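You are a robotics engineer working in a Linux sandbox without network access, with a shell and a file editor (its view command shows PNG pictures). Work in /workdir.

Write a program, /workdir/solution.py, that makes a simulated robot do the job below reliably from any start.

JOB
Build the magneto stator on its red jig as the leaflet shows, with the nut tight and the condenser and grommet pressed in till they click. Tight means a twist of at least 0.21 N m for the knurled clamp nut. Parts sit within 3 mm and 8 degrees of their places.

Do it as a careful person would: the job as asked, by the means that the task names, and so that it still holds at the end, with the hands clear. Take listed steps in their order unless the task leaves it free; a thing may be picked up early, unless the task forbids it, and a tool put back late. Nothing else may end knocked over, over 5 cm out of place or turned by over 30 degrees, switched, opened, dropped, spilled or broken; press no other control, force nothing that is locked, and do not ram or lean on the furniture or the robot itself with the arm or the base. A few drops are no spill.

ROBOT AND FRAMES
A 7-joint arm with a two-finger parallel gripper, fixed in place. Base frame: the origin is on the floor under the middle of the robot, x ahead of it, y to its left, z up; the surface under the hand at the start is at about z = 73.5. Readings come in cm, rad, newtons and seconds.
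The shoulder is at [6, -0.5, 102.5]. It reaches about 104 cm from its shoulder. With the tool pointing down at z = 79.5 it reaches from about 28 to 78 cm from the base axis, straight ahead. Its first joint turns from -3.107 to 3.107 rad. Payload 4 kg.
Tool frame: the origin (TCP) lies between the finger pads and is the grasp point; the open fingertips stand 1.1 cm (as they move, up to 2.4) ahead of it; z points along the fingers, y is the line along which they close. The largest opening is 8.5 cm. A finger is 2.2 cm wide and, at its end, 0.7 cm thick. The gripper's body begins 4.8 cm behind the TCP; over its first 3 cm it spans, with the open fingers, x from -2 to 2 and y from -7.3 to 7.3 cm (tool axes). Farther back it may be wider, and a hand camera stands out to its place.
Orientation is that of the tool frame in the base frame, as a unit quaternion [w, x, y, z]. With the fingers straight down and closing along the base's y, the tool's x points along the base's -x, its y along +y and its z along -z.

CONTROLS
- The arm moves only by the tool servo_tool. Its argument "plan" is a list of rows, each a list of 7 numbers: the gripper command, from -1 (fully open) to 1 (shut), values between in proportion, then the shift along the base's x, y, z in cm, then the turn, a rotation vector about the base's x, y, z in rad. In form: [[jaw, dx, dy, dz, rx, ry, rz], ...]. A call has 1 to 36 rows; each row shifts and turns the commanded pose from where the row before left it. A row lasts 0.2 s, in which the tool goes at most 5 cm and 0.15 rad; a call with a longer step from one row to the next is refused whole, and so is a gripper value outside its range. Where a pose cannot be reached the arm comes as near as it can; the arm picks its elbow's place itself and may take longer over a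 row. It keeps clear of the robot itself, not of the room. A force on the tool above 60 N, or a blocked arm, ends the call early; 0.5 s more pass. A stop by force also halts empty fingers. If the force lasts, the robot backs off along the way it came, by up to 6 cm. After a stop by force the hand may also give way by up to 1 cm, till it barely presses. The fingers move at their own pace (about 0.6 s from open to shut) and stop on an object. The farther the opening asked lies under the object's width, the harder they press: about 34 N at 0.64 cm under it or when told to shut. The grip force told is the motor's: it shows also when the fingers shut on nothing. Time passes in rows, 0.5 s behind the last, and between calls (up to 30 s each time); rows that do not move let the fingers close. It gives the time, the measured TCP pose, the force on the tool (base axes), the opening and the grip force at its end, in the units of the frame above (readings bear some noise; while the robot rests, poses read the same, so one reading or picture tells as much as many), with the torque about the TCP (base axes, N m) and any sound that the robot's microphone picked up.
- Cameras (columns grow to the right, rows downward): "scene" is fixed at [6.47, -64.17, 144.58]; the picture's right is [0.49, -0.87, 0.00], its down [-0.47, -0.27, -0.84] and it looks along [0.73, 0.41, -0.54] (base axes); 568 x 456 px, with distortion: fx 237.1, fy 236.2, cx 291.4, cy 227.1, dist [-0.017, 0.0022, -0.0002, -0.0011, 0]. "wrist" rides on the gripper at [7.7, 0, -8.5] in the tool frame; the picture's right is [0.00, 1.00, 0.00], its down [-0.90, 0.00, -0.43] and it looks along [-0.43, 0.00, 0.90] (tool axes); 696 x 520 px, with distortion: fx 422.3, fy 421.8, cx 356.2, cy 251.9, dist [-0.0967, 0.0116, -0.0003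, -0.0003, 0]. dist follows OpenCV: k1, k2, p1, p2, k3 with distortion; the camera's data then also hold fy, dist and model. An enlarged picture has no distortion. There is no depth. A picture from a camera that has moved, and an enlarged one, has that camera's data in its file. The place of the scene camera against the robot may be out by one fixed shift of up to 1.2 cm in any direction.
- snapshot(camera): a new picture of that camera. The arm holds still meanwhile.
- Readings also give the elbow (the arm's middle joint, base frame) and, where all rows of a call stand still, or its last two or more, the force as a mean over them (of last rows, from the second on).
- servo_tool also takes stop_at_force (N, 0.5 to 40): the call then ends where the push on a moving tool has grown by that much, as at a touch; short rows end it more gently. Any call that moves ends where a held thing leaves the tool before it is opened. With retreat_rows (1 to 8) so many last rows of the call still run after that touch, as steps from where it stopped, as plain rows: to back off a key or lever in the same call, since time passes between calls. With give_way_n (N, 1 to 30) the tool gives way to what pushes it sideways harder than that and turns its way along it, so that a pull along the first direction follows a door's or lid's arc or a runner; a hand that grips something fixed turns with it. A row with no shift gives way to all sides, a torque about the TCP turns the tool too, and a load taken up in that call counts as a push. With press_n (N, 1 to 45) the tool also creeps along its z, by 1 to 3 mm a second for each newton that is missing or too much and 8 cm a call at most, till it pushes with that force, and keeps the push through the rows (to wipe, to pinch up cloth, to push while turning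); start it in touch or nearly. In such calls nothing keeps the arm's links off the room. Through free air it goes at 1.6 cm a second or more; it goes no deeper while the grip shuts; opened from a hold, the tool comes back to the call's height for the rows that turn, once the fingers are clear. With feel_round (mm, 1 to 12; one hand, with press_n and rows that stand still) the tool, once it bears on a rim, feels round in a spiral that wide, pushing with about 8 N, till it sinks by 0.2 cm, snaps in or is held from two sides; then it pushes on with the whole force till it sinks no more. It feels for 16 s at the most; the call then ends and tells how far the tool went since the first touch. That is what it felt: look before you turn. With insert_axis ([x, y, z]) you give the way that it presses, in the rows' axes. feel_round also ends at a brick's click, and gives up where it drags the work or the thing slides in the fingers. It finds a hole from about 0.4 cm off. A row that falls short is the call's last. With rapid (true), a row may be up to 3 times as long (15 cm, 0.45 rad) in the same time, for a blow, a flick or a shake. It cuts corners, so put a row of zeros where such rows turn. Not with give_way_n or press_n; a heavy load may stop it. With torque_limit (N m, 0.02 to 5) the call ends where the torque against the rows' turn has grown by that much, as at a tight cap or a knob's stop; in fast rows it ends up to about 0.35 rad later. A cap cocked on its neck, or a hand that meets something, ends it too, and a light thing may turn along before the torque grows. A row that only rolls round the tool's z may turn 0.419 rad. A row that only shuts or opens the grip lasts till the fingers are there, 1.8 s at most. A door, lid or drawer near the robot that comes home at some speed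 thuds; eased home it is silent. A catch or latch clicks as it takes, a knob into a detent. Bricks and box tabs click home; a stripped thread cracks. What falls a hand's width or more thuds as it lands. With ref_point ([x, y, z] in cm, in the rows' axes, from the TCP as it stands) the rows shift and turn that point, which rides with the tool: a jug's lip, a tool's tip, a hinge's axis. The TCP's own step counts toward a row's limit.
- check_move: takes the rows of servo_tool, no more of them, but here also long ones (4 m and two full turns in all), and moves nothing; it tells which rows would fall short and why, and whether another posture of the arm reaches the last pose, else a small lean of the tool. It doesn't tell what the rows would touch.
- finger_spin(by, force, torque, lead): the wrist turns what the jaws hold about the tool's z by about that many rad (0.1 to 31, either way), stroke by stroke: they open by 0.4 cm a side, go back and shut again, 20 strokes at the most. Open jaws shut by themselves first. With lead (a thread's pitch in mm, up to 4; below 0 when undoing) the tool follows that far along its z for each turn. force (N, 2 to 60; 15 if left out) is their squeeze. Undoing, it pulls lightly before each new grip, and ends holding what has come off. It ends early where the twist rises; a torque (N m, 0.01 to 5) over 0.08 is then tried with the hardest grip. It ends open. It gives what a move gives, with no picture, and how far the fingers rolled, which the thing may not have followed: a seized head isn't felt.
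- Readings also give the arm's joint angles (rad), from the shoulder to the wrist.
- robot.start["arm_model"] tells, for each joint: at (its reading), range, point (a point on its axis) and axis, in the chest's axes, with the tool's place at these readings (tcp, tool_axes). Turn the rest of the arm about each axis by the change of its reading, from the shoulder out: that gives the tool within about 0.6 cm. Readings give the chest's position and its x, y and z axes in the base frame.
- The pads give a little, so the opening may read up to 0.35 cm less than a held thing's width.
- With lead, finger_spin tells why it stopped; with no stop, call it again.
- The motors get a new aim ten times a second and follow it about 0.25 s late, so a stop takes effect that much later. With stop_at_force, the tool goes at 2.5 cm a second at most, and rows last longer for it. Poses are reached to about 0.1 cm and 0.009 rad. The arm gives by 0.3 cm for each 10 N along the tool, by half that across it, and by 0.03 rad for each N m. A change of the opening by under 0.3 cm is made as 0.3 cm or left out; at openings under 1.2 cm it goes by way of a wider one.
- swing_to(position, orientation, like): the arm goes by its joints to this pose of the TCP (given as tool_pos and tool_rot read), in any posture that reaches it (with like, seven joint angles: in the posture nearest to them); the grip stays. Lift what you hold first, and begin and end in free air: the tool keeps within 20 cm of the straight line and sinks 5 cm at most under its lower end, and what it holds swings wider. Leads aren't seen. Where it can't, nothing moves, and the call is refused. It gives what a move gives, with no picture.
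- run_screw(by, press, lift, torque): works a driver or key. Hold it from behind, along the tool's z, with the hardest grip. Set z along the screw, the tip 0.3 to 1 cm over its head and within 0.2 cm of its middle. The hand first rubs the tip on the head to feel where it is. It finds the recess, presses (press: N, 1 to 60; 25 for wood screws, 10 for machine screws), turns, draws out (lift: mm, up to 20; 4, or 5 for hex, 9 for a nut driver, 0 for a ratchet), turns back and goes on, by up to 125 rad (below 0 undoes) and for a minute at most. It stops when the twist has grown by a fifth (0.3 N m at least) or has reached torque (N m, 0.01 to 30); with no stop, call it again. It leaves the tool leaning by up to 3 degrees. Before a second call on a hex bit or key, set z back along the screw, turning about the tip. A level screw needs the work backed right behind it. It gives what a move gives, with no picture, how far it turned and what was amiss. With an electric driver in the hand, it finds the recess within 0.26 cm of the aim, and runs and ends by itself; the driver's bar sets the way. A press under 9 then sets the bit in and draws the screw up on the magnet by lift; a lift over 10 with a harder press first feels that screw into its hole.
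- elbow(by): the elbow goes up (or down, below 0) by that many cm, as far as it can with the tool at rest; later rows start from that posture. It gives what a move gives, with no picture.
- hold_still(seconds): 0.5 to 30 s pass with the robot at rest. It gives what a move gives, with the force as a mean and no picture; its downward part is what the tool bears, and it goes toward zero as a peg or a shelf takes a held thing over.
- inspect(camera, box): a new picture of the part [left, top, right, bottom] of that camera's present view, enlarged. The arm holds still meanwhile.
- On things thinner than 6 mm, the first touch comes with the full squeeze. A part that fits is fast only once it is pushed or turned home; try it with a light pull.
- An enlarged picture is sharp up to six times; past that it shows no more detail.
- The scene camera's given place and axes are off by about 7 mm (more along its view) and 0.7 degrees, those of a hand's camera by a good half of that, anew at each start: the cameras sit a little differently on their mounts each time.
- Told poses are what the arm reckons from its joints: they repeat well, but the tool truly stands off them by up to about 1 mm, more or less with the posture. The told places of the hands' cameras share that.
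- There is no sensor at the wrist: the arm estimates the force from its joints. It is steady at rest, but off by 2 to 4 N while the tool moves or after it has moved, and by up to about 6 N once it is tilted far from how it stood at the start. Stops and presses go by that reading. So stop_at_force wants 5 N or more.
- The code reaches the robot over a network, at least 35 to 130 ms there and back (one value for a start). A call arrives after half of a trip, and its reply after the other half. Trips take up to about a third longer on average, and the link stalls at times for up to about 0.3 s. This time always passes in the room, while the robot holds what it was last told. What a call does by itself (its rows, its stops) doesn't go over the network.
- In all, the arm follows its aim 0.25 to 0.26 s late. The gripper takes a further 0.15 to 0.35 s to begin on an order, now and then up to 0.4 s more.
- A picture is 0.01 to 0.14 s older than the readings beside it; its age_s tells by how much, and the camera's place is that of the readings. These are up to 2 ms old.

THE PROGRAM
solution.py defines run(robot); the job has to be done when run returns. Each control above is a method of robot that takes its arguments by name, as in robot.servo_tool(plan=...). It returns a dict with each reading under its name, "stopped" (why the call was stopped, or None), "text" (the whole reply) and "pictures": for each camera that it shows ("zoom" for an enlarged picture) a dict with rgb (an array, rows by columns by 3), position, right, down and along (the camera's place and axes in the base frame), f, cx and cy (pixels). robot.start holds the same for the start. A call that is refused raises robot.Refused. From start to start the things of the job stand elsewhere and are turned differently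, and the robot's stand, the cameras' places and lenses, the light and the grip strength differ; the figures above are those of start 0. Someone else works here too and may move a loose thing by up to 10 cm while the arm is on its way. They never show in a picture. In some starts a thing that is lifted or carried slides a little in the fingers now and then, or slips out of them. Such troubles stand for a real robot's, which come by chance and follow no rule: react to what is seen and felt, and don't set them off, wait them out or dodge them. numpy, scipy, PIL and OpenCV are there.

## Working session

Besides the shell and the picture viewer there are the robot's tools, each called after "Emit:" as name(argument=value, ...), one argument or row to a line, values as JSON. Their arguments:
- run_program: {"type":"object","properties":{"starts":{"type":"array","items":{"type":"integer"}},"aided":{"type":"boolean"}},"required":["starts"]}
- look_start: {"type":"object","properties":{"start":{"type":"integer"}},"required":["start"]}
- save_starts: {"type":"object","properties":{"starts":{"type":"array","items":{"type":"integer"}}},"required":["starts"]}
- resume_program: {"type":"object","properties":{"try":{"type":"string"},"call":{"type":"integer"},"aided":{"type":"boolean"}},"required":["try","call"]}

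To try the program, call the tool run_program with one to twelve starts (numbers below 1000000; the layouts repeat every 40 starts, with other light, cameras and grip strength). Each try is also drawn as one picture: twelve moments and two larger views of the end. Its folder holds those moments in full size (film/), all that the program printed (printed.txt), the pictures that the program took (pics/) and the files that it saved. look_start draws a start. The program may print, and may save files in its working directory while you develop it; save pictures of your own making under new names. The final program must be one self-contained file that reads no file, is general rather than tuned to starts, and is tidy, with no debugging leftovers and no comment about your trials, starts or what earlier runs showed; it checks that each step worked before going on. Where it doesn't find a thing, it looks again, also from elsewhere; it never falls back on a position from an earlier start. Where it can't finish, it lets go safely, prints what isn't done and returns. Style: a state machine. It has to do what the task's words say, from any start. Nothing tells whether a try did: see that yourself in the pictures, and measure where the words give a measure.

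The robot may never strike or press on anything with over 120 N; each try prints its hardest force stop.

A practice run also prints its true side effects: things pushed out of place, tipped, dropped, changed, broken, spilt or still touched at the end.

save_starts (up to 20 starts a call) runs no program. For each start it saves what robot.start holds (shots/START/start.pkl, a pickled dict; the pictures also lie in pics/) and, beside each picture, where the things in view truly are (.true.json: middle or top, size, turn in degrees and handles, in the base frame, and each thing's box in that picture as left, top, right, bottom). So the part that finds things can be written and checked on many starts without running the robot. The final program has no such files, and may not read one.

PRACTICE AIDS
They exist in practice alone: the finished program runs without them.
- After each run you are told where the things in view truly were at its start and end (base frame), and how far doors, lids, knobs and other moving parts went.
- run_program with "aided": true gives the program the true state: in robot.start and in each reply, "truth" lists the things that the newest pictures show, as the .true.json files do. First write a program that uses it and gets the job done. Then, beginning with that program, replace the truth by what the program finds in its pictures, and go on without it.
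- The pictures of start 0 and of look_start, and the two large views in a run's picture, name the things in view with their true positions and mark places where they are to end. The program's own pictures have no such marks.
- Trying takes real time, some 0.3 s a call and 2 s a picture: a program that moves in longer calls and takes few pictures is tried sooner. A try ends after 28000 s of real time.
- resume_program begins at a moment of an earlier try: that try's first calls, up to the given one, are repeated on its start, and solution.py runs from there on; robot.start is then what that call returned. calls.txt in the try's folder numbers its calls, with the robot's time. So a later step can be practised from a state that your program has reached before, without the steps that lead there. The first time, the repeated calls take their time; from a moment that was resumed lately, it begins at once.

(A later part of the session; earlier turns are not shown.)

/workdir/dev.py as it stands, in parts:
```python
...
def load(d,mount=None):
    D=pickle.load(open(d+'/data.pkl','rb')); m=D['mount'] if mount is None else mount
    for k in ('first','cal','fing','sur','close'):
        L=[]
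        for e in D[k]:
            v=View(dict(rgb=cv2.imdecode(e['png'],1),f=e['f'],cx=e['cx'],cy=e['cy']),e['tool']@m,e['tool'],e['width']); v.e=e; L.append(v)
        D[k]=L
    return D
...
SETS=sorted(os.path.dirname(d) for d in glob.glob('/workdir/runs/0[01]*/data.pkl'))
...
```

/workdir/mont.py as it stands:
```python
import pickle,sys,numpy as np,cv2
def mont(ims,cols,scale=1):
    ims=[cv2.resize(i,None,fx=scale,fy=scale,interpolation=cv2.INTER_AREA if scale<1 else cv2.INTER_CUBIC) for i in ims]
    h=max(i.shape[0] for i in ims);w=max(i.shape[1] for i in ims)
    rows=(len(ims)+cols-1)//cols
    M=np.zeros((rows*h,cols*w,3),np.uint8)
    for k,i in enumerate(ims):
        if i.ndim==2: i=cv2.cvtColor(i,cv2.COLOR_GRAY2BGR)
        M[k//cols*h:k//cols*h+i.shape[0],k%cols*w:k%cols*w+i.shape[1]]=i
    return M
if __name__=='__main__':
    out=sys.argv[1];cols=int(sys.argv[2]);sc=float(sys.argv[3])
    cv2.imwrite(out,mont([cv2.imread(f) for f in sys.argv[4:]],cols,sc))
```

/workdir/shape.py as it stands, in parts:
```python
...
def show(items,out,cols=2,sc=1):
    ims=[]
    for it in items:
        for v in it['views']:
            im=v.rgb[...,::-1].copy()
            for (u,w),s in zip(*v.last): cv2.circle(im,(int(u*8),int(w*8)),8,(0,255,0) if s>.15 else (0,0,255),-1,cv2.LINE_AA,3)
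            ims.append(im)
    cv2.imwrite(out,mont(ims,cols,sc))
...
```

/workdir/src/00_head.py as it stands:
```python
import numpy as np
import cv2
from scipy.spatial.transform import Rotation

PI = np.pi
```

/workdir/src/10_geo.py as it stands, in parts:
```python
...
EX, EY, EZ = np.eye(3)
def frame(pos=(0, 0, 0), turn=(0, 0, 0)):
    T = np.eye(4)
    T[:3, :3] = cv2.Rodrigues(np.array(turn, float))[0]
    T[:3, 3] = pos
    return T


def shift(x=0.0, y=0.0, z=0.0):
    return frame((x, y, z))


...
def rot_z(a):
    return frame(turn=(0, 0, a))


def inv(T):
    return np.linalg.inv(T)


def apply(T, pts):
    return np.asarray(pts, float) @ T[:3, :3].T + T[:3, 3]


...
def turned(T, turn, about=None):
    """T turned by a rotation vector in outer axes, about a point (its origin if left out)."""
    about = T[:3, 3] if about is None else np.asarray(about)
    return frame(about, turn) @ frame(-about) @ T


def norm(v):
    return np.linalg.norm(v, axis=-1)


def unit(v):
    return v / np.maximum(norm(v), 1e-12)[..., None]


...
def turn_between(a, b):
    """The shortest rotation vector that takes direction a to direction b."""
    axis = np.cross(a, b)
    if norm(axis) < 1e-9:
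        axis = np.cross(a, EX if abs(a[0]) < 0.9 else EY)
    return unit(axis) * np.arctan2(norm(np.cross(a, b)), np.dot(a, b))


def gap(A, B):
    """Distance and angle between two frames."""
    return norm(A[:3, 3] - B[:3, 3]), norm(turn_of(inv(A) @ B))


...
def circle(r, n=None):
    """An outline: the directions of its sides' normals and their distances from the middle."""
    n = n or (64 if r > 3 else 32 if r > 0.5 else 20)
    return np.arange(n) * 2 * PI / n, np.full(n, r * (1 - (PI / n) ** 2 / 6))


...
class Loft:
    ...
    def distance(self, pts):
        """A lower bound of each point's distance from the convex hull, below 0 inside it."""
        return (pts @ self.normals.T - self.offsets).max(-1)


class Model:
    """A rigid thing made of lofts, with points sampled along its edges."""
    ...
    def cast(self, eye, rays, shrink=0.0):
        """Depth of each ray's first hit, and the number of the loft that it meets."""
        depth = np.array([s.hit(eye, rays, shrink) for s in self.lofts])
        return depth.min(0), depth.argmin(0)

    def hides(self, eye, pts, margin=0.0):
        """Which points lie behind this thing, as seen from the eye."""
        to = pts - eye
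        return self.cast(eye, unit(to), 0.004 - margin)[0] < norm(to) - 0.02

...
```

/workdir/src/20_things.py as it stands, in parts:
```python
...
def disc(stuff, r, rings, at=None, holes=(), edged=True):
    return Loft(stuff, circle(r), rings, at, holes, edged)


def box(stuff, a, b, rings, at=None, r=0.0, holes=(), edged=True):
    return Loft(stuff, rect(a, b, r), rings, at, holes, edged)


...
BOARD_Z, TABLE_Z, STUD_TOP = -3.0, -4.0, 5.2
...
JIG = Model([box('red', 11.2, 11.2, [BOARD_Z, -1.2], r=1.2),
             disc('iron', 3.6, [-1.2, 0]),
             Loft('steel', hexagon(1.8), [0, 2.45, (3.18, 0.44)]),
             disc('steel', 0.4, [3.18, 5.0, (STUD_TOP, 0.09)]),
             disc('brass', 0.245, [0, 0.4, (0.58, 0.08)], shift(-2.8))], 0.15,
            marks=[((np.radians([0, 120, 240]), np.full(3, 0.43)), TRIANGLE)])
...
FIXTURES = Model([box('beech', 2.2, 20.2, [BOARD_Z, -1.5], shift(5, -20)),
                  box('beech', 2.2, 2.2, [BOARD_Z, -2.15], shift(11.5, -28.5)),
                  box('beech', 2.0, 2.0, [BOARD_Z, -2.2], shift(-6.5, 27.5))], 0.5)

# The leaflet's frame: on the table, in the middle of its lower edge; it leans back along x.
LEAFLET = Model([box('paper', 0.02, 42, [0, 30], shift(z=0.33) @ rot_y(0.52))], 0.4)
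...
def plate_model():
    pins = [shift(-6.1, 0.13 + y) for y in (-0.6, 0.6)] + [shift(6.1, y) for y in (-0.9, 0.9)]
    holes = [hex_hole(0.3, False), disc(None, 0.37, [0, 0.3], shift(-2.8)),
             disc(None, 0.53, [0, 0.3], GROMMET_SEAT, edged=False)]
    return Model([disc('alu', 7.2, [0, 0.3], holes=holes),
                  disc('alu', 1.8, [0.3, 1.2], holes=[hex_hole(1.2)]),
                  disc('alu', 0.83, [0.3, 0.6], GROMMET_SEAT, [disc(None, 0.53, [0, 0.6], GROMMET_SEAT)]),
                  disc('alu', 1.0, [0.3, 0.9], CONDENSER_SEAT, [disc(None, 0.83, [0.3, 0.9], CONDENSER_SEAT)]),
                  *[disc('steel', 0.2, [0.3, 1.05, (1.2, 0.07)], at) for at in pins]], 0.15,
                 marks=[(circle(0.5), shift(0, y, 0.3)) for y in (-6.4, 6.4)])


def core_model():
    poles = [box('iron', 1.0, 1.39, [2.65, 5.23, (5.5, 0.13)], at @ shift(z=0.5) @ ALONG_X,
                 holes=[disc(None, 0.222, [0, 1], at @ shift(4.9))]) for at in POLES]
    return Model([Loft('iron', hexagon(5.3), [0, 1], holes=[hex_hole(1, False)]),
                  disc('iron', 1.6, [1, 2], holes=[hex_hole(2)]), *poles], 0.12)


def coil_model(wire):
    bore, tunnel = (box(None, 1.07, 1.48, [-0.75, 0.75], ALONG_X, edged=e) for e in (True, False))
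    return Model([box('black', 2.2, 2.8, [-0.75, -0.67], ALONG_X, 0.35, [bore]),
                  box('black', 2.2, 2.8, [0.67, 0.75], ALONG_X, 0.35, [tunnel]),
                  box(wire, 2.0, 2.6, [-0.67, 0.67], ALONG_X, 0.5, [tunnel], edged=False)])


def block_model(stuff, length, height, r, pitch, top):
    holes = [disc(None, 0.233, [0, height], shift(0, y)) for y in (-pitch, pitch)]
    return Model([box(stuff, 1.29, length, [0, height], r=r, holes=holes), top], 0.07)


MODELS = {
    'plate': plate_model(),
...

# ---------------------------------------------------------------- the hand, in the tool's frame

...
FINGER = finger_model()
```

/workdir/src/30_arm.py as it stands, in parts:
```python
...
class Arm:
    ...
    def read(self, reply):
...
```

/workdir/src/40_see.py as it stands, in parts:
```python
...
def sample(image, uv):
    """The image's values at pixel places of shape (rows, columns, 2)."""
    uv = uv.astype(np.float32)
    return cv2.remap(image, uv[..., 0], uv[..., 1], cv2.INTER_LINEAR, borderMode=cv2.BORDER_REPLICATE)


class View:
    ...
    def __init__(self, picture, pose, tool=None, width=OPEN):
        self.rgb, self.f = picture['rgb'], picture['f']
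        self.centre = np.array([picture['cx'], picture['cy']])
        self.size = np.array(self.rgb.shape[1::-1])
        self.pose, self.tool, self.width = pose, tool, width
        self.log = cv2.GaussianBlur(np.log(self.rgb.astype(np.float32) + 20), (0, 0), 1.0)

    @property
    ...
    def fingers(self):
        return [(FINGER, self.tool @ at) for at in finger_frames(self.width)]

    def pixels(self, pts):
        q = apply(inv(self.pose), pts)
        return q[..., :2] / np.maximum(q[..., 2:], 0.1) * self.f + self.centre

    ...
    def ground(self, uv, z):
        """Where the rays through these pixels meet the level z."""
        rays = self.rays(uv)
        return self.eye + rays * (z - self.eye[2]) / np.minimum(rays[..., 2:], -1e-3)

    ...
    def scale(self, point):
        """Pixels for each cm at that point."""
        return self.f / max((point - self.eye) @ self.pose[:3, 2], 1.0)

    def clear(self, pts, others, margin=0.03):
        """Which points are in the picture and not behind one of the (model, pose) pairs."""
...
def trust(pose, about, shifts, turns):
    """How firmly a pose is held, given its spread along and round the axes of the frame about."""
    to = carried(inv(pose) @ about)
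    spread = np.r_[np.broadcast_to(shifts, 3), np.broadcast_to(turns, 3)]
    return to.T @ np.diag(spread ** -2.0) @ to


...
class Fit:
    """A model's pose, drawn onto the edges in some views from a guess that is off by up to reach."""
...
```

View /workdir/v/a.png

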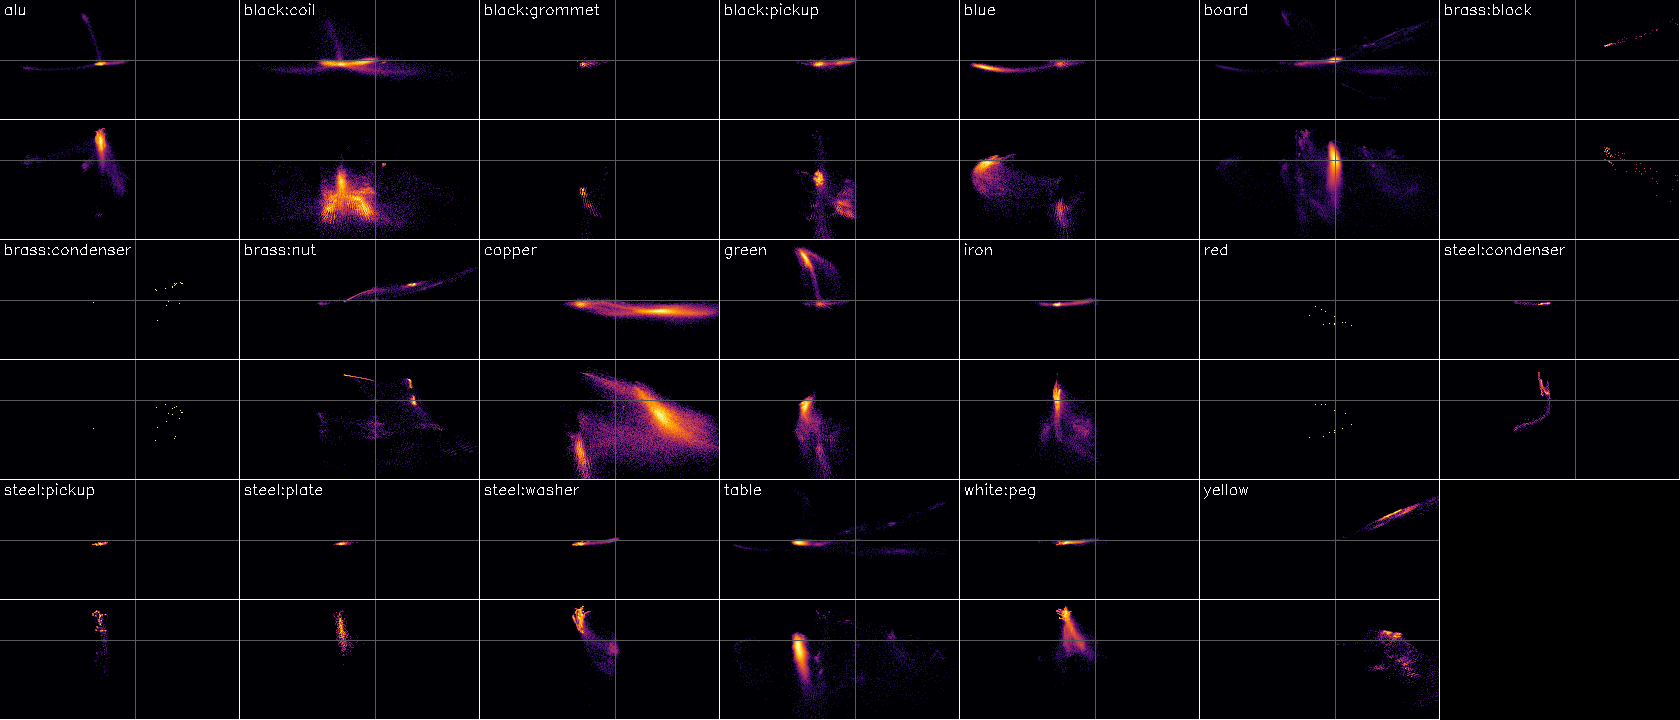

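```bash
cd /workdir && python3 - <<'E'
s=open('src/00_head.py').read()
open('src/00_head.py','w').write('''from functools import cached_property

import cv2
import numpy as np
from scipy.spatial.transform import Rotation

PI = np.pi
cv2.setNumThreads(1)
''')
s=open('src/10_geo.py').read()
s=s.replace('''    def hides(self, eye''','''    @cached_property
    def skin(self):
        """Evenly spread surface points: places, normals, areas and the numbers of their lofts."""
        rng, hits = np.random.default_rng(0), []
        for way in unit(rng.standard_normal((60, 3))):
            spots = np.cross(way, rng.standard_normal((250, 3)))
            spots = unit(spots) * np.sqrt(rng.random((250, 1))) * self.radius
            eye = self.middle + way * 200
            rays = unit(self.middle + spots - eye)
            depth, loft = self.cast(eye, rays)
            met = np.isfinite(depth)
            hits.append(np.c_[eye + rays[met] * depth[met, None], loft[met]])
        hits, rows = np.vstack(hits), []
        for k, loft in enumerate(self.lofts):
            pts = hits[hits[:, 3] == k, :3]
            pts = pts[loft.distance(pts) > -0.01]
            away, owner, chosen = np.full(len(pts), np.inf), np.zeros(len(pts), int), []
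            for n in range(min(len(pts), 6 + 150 * len(pts) // len(hits))):
                chosen.append(pts[away.argmax()])
                new = norm(pts - chosen[-1])
                owner[new < away], away = n, np.minimum(away, new)
            for point, count in zip(chosen, np.bincount(owner) * max(1, 0.03 * len(hits) / (len(pts) + 1))):
                normal = loft.normals[(loft.normals @ point - loft.offsets).argmax()]
                rows.append([*point, *normal, count * 4 * PI * self.radius ** 2 / (60 * 250), k])
        rows = np.array(rows, np.float32)
        return rows[:, :3], rows[:, 3:6], rows[:, 6], rows[:, 7].astype(int)

    def hides(self, eye''')
open('src/10_geo.py','w').write(s)
s=open('src/20_things.py').read()
s=s.replace('''for at in pins]], 0.15,
                 marks=[(circle(0.5), shift(0, y, 0.3)) for y in (-6.4, 6.4)])''','''for at in pins],
                  disc('blue', 0.5, [0.3, 0.305], shift(0, 6.4)),
                  disc('green', 0.5, [0.3, 0.305], shift(0, -6.4))], 0.15)''')
i=s.index("MODELS = {"); j=s.index("# ---------------------------------------------------------------- the hand")
s=s[:i]+'''class Kind:
    """A kind of part; its z axis points up when it is built in.

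    rests: (the part's axis that points down, quarter turns from upright) for each way it can lie;
    same: turns about its middle that leave it the same, besides any about z for a round part;
    body: the number of the loft that the fingers hold.
    """

    def __init__(self, name, model, rests, same=(), is_round=False, body=0):
        self.name, self.model, self.rests, self.is_round = name, model, rests, is_round
        self.same = [turned(np.eye(4), turn, model.middle) for turn in [(0, 0, 0), *same]]
        self.body = model.lofts[body]
        self.stuffs = sorted({loft.stuff for loft in model.lofts})


UPRIGHT, ON_SIDE, ON_END, INVERTED = (-EZ, 0), (EX, 1), (EY, 1), (EZ, 2)
HALF_TURNS = PI * np.eye(3)

PLATE = Kind('back plate', plate_model(), [UPRIGHT], body=1)
CORE = Kind('core', core_model(), [UPRIGHT], [k * PI / 3 * EZ for k in range(1, 6)], body=1)
WASHER = Kind('washer', Model([disc('steel', 1.39, [0, 0.4], holes=[disc(None, 0.48, [0, 0.4])])]),
              [UPRIGHT], HALF_TURNS[:1], True)
NUT = Kind('nut', Model([disc('brass', 1.48, [0, 1.4], holes=[disc(None, 0.42, [0, 1.4])])]),
           [UPRIGHT, ON_SIDE], HALF_TURNS[:1], True)
BLUE_COIL, GREEN_COIL, COPPER_COIL = (
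    Kind(wire + ' coil', coil_model(wire), [UPRIGHT, ON_SIDE, ON_END], HALF_TURNS, body=2)
    for wire in ('blue', 'green', 'copper'))
PEG = Kind('peg', Model([disc('white', 0.2, [(0, 0.04), 0.1, 1.25]),
                         disc('white', 0.6, [1.25, 2.08, (2.2, 0.07)])], 0.07),
           [UPRIGHT, ON_SIDE, INVERTED], is_round=True, body=1)
TERMINAL = Kind('terminal block',
                block_model('yellow', 2.39, 1.3, 0.2, 0.6, box('brass', 0.8, 0.1, [1.3, 1.9])),
                [UPRIGHT, ON_SIDE, ON_END], HALF_TURNS[2:])
PICKUP = Kind('pickup', block_model('black', 2.79, 1.4, 0.3, 0.9, disc('steel', 0.3, [1.4, 1.48])),
              [UPRIGHT, ON_SIDE, ON_END, INVERTED], HALF_TURNS[2:])
GROMMET = Kind('grommet', Model([disc('black', 0.5, [(0, 0.1), 0.18, 0.63]),
                                 disc('black', 0.85, [(0.63, 0.09), 0.75, 1.45, (1.55, 0.09)])], 0.07),
               [UPRIGHT, ON_SIDE, INVERTED], is_round=True, body=1)
CONDENSER = Kind('condenser', Model([disc('steel', 0.8, [(0, 0.12), 0.1, 2.48, (2.58, 0.12)]),
                                     disc('red', 0.65, [2.58, 2.63]),
                                     disc('brass', 0.15, [2.63, 3.0])], 0.08),
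                 [UPRIGHT, ON_SIDE], is_round=True)
KINDS = [PLATE, CORE, WASHER, NUT, BLUE_COIL, GREEN_COIL, COPPER_COIL, PEG, TERMINAL, PICKUP,
         GROMMET, CONDENSER]
COILS = [BLUE_COIL, GREEN_COIL, COPPER_COIL]


class Part:
    def __init__(self, kind, pose):
        self.kind, self.pose = kind, pose

    @property
    def middle(self):
        return apply(self.pose, self.kind.model.middle)

    @property
    def solid(self):
        return self.kind.model, self.pose

    def like(self, pose):
        """Of the poses in which the part looks as it does now, the one nearest to the given one."""
        options = [self.pose @ same for same in self.kind.same]
        if self.kind.is_round:
            spins = [(inv(T) @ pose)[:2, :2] for T in options]
            options = [T @ rot_z(np.arctan2(s[1, 0] - s[0, 1], s[0, 0] + s[1, 1]))
                       for T, s in zip(options, spins)]
        return min(options, key=lambda T: gap(T, pose)[1])

    def miss(self, pose):
        """How far the part's middle and its axes are from that pose."""
        return norm(self.middle - apply(pose, self.kind.model.middle)), gap(self.like(pose), pose)[1]


'''+s[j:]
open('src/20_things.py','w').write(s)
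s=open('src/40_see.py').read()
s=s.replace('''        self.log = cv2.GaussianBlur(np.log(self.rgb.astype(np.float32) + 20), (0, 0), 1.0)
''','''
    @cached_property
    def log(self):
        return cv2.GaussianBlur(np.log(self.rgb.astype(np.float32) + 20), (0, 0), 1.0)
''')
open('src/40_see.py','w').write(s)
E
cat > src/50_find.py <<'E'


# ---------------------------------------------------------------- finding loose parts

# A colour is (warmth, tint, light): log ratios red to blue, green to both, and brightness, each
# counted from the board's. Each stuff has a line through the colours it takes on in light and
# shade, and a spread round that line.
COLOURS = {
    'board': ([(0, 0, 0.25), (0, 0, -0.1), (-0.02, 0, -0.45), (0, 0, -0.9)], (0.045, 0.016, 0.15)),
    'table': ([(-0.76, -0.04, 0.05), (-0.74, -0.04, -0.35), (-0.68, -0.03, -0.9)], (0.055, 0.02, 0.15)),
    'beech': ([(0.1, -0.07, 0.05), (0.2, -0.07, -0.4), (0.35, -0.06, -1.0)], (0.1, 0.03, 0.2)),
    'alu': ([(-0.46, -0.05, 0.65), (-0.46, -0.05, 0.25), (-0.35, -0.04, 0)], (0.05, 0.02, 0.15)),
    'iron': ([(-0.5, -0.06, 0.2), (-0.5, -0.06, -0.3), (-0.3, -0.04, -0.9)], (0.07, 0.02, 0.2)),
    'steel': ([(-0.45, -0.05, 0.8), (-0.45, -0.05, 0.2), (-0.38, -0.04, -0.6)], (0.12, 0.025, 0.2)),
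    'white': ([(-0.42, -0.04, 0.7), (-0.38, -0.04, 0.4), (-0.32, -0.03, -0.1)], (0.09, 0.025, 0.15)),
    'black': ([(-0.45, -0.05, -0.5), (-0.42, -0.05, -1.0), (-0.35, -0.05, -1.7)], (0.16, 0.035, 0.2)),
    'red': ([(0.25, -0.3, 0), (0.45, -0.35, -0.5), (0.5, -0.35, -1.1)], (0.2, 0.08, 0.25)),
    'copper': ([(0.1, -0.11, 0.2), (0.6, -0.15, -0.4), (0.6, -0.14, -1.2)], (0.3, 0.04, 0.25)),
    'blue': ([(-1.35, -0.1, 0.1), (-1.45, -0.11, -0.3), (-1.2, -0.11, -1.1)], (0.15, 0.04, 0.2)),
    'green': ([(-0.62, 0.45, 0.1), (-0.66, 0.57, -0.3), (-0.5, 0.45, -1.1)], (0.1, 0.1, 0.2)),
    'yellow': ([(0.7, 0.32, 0.25), (0.9, 0.38, -0.1), (1.15, 0.45, -0.9)], (0.2, 0.08, 0.2)),
    'brass': ([(-0.2, 0.1, 0.7), (0.45, 0.2, 0.3), (0.55, 0.2, -0.3), (0.7, 0.25, -1.0)], (0.25, 0.07, 0.25))}
STUFFS = list(COLOURS)
SHADES = [np.arange(-2.0, 1.9, 0.035), np.arange(-0.6, 0.9, 0.022), np.arange(-2.2, 1.1, 0.12)]


def colour_table():
    """Log odds of each stuff, against any odd colour, for each shade."""
    table = []
    for line, spread in COLOURS.values():
        knots = np.linspace(0, len(line) - 1, 10)
        bells = [np.exp(-0.5 * ((axis - np.interp(knots, range(len(line)), values)[:, None]) / s) ** 2) / s
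                 for axis, values, s in zip(SHADES, np.transpose(line), spread)]
        table.append(np.log1p(np.einsum('ka,kb,kc->abc', *bells).ravel() / 4).astype(np.float16))
    return np.array(table)


ODDS = colour_table()


class Evidence:
    """A view's colours, at half size, weighed against the things known to be in it."""

    def __init__(self, view, board_colour):
        self.view = view
        rgb = cv2.GaussianBlur(view.rgb.astype(np.float32), (0, 0), 1.2)[::2, ::2]
        r, g, b = np.moveaxis(np.log(rgb + 8) - np.log(board_colour + 8), 2, 0)
        colour = np.stack([r - b, g - (r + b) / 2, (r + g + b) / 3], -1)
        colour[rgb.min(2) > 245] = COLOURS['white'][0][0]
        at = [np.round((c - axis[0]) / (axis[1] - axis[0])).astype(int)
              for c, axis in zip(np.moveaxis(colour, 2, 0), SHADES)]
        self.shade = np.ravel_multi_index(at, [len(axis) for axis in SHADES], mode='clip').astype(np.int32)
        self.known = np.maximum(self.odds('board'), self.odds('table'))
        self.open = np.pad(np.ones(np.subtract(self.shade.shape, 2), bool), 1)
        self.taken = np.zeros_like(self.open)

    def odds(self, stuff):
        return ODDS[STUFFS.index(stuff)][self.shade].astype(np.float32)

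    def outline(self, pts, grow):
        """The pixels covered by the hull of these points, grown by that many cm."""
        mask = np.zeros(self.shade.shape, np.uint8)
        hull = cv2.convexHull(np.clip(self.view.pixels(pts) * 4, -1e5, 1e5).astype(np.int32))
        cv2.fillConvexPoly(mask, hull, 1, shift=3)
        cv2.polylines(mask, [hull], True, 1, int(np.clip(grow * self.view.scale(pts.mean(0)), 1, 40)), shift=3)
        return mask > 0

    def explain(self, model, pose):
        """Notes that this thing accounts for its pixels."""
        for loft in model.lofts:
            mask = self.outline(apply(pose, loft.verts.reshape(-1, 3)), 0.2)
            if loft.stuff not in STUFFS or model is FINGER:
                self.open &= ~mask
            elif mask.any():
                self.known[mask] = np.maximum(self.known, np.maximum(self.odds(loft.stuff), 2))[mask]
                self.taken |= mask & (model is not FIXTURES)

    def gain(self, stuffs, uv):
        """How much better than the known things the numbered stuffs account for those pixels."""
        rows, columns = self.shade.shape
        at = np.clip(uv[..., 1] / 2 + 0.5, 0, rows - 1).astype(np.int32) * columns
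        at += np.clip(uv[..., 0] / 2 + 0.5, 0, columns - 1).astype(np.int32)
        odds = ODDS.ravel()[stuffs * ODDS.shape[1] + self.shade.ravel()[at]] - self.known.ravel()[at]
        return np.clip(odds, -3, 4) * self.open.ravel()[at]

    def blobs(self):
        """The pixels of each patch that the known things don't account for."""
        odd = ((self.known < 1.2) & self.open & ~self.taken).astype(np.uint8)
        size = int(0.13 * self.view.scale(self.view.ground(self.view.size / 2, self.view.eye[2] - 28))) + 1
        odd = cv2.morphologyEx(odd, cv2.MORPH_OPEN, np.ones((size, size)))
        count, label = cv2.connectedComponents(cv2.morphologyEx(odd, cv2.MORPH_CLOSE, np.ones((size, size))))
        return [np.argwhere(label == k)[:, ::-1] * 2.0 for k in range(1, count)]


class Relief:
    """The heights of the surfaces that a loose part may lie on."""

    def __init__(self, jig, solids):
        self.corner = jig[:2, 3] - 60
        self.table = jig[2, 3] + TABLE_Z
        self.height = np.full((1200, 1200), self.table, np.float32)
        hulls = [apply(pose, loft.verts.reshape(-1, 3)) for model, pose in solids for loft in model.lofts]
        for pts in sorted(hulls, key=lambda p: p[:, 2].max()):
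            hull = cv2.convexHull(((pts[:, :2] - self.corner) * 80).astype(np.int32))
            cv2.fillConvexPoly(self.height, hull, float(pts[:, 2].max()), shift=3)
        for hole in apply(jig, RACK_HOLES):
            cv2.circle(self.height, tuple(int(v) for v in (hole[:2] - self.corner) * 10 + 0.5), 4, hole[2], -1)

    def at(self, pts):
        cell = np.clip((pts[..., :2] - self.corner) * 10 + 0.5, 0, 1199).astype(np.int32)
        return self.height[cell[..., 1], cell[..., 0]]

    def level_round(self, point, radius):
        i, j = np.clip((point[:2] - self.corner) * 10, radius * 10, 1199).astype(int)
        n = int(radius * 10)
        return np.ptp(self.height[j - n:j + n, i - n:i + n]) < 0.1


class Finder:
    """Tells which part shows in a patch of some views, and how it lies."""

    def __init__(self, evidence, relief, others):
        self.evidence, self.relief, self.others = evidence, relief, others
        self.views = [e.view for e in evidence]
        self.rng = np.random.default_rng(0)

    def colour_scores(self, model, turns, spots):
        """Sets the model down with each turn at each spot; returns its middles and their scores."""
        pts, normals, areas, lofts = model.skin
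        stuffs = np.array([STUFFS.index(loft.stuff) for loft in model.lofts])[lofts]
        back = turns.transpose(0, 2, 1).astype(np.float32)
        world = (pts - model.middle).astype(np.float32) @ back
        world[..., :2] += spots[:, None]
        middles = np.c_[spots, (self.relief.at(world) - world[..., 2]).max(1)]
        world[..., 2] += middles[:, 2:]
        scores = 0
        for evidence in self.evidence:
            toward = np.einsum('kij,kj->ki', back, unit(evidence.view.eye - middles))
            shown = np.maximum(toward @ normals.T, 0) * areas
            scores = scores + (evidence.gain(stuffs, evidence.view.pixels(world)) * shown).sum(1)
        return middles, scores

    def swarm(self, model, spots, down=None):
        """The pose that suits the colours best: lying with that axis down, or in any way."""
        count = 300 if down is not None else 900
        turns = Rotation.from_rotvec(self.rng.uniform(-PI, PI, (count, 1)) * EZ)
        if down is None:
            turns = Rotation.from_quat(self.rng.standard_normal((count, 4)))
            if model.radius > 4:
                turns = Rotation.from_rotvec(turns.as_rotvec() * (0.1, 0.1, 1.2))
        else:
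            turns = turns * Rotation.from_rotvec(turn_between(down, -EZ))
        spots = spots[self.rng.integers(len(spots), size=count)]
        free = EZ if down is not None else np.array([1, 1, 1]) * min(1, 2 / model.radius)
        for size in (1, 0.7, 0.45, 0.3, 0.18, 0.1, 0):
            middles, scores = self.colour_scores(model, turns.as_matrix(), spots)
            best = np.argsort(-scores)[:int(3 + count * size / 12)]
            pick = np.r_[best, best[self.rng.integers(len(best), size=count // 2)]]
            noise = self.rng.standard_normal((len(pick), 5)) * size
            noise[:len(best)] = 0
            turns = Rotation.from_rotvec(noise[:, :3] * free * 0.4) * turns[pick]
            spots = spots[pick] + noise[:, 3:] * (0.2 + 0.12 * model.radius)
        return frame(middles[best[0]], turns[0].as_rotvec()) @ frame(-model.middle), scores[best[0]]

    def colour_score(self, model, pose):
        """The area, in the mean of the views, times the log odds that the model gains there."""
        stuffs = np.array([STUFFS.index(loft.stuff) for loft in model.lofts])
        middle, back, total = apply(pose, model.middle), inv(pose), 0
        grid = np.mgrid[-1:1:48j, -1:1:48j].reshape(2, -1).T * model.radius * 1.15
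        for evidence in self.evidence:
            view = evidence.view
            uv = view.pixels(middle) + grid * view.scale(middle)
            depth, lofts = model.cast(apply(back, view.eye), view.rays(uv) @ back[:3, :3].T)
            met = np.isfinite(depth)
            total += evidence.gain(stuffs[lofts[met]], uv[met]).sum()
        return total * (model.radius * 2.3 / 47) ** 2 / len(self.evidence)

    def polish(self, kind, pose, reach=0.35):
        """The part drawn onto the edges, with its score and the share of its edges that show."""
        model = kind.model
        fit = Fit(self.views, model, pose, reach * max(1, model.radius / 3), self.others)
        part = Part(kind, fit.pose)
        pts = apply(fit.pose, model.skin[0])
        floating = abs((pts[:, 2] - self.relief.at(pts)).min())
        down = -fit.pose[2, :3]
        down = (np.hypot(*down[:2]), 0, down[2]) if kind.is_round else down
        askew = min(np.arccos(min(np.dot(same[:3, :3] @ axis, down), 1))
                    for axis, _ in kind.rests for same in kind.same)
        part.support = fit.support
        part.score = self.colour_score(model, fit.pose) + fit.seen * (fit.support - 0.45) / len(self.views)
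        part.score -= min(askew / 0.15, 1) * (2 if self.relief.level_round(part.middle, model.radius) else 0.7)
        part.score -= min(max(floating - 0.2, 0) * 5, 2)
        return part

    def identify(self, spots, kinds):
        """Readings of the patch whose middle is at one of the spots, the best first."""
        level = self.relief.level_round(spots.mean(0), 2.5)
        guesses = [(kind, *self.swarm(kind.model, spots, down)) for kind in kinds
                   for down in [axis for axis, _ in kind.rests] + [None] * (1 if level else 2)]
        guesses.sort(key=lambda guess: -guess[2])
        parts = [self.polish(kind, pose) for kind, pose, score in guesses[:7] if score > 0.5 * guesses[0][2]]
        if not parts:
            return []
        best = max(parts, key=lambda part: part.score)
        if best.kind in (PEG, TERMINAL, PICKUP, GROMMET, CONDENSER):
            parts.append(self.polish(best.kind, best.pose @ turned(np.eye(4), PI * EX, best.kind.body.middle)))
        return sorted(parts, key=lambda part: -part.score)
E
python3 - <<'E'
s=open('/workdir/src/20_things.py').read()
s=s.replace('''# The leaflet's frame''','''RACK_HOLES = [(5, -11 - 3.6 * k, -2.6) for k in range(6)]

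# The leaflet's frame''')
open('/workdir/src/20_things.py','w').write(s)
E
cat > c3.py <<'E'
from dev import *
import time
def board_colour(D):
    J=D['jig']; pts=apply(J,[(x,y,-3) for x in np.arange(-10,14,1.) for y in np.arange(-10,11,1.) if max(abs(x),abs(y))>7]); c=[]
    for v in D['cal']:
        ok=v.clear(pts,[(JIG,J),*v.fingers()],0.3); c.append(sample(v.rgb,v.pixels(pts[ok])[None])[0])
    return np.median(np.vstack(c),0)
def leaflet(D):
    T=D['jig']@shift(19,-1,-4); vs=D['first'][-1:]+[D['sur'][k] for k in (2,3,8,9)]
    return max((Fit(vs,LEAFLET,T@shift(0,y),2.0,held=trust(T,T,(1,1.5,0.01),(0.001,0.001,0.03))) for y in (-5,-2.5,0,2.5,5)),key=lambda f:f.support).pose
if __name__=='__main__':
  ims=[]
  for d in (SETS[1],SETS[11]):
    D=load(d); ref=board_colour(D); J=D['jig']; L=leaflet(D); print(ref)
    for v in [D['sur'][k] for k in (0,1,4,6,7,8,9,10)]:
        e=Evidence(v,ref)
        for m,p in [(JIG,J),(FIXTURES,J),(LEAFLET,L),*v.fingers()]: e.explain(m,p)
        im=v.rgb[::2,::2,::-1].copy(); im[~e.open]//=3; m=np.zeros(im.shape[:2],np.uint8)
        for b in e.blobs(): m[(b[:,1]/2).astype(int),(b[:,0]/2).astype(int)]=1
        cv2.drawContours(im,cv2.findContours(m,cv2.RETR_LIST,1)[0],-1,(255,0,255),1); ims.append(im)
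  cv2.imwrite('v/a.png',mont(ims,4,1.3))
E
time python3 c3.py
```

```text
[136. 106.  80.]
[134.  125.  104.5]
real	0m4.095s
user	0m5.371s
sys	0m0.296s
```

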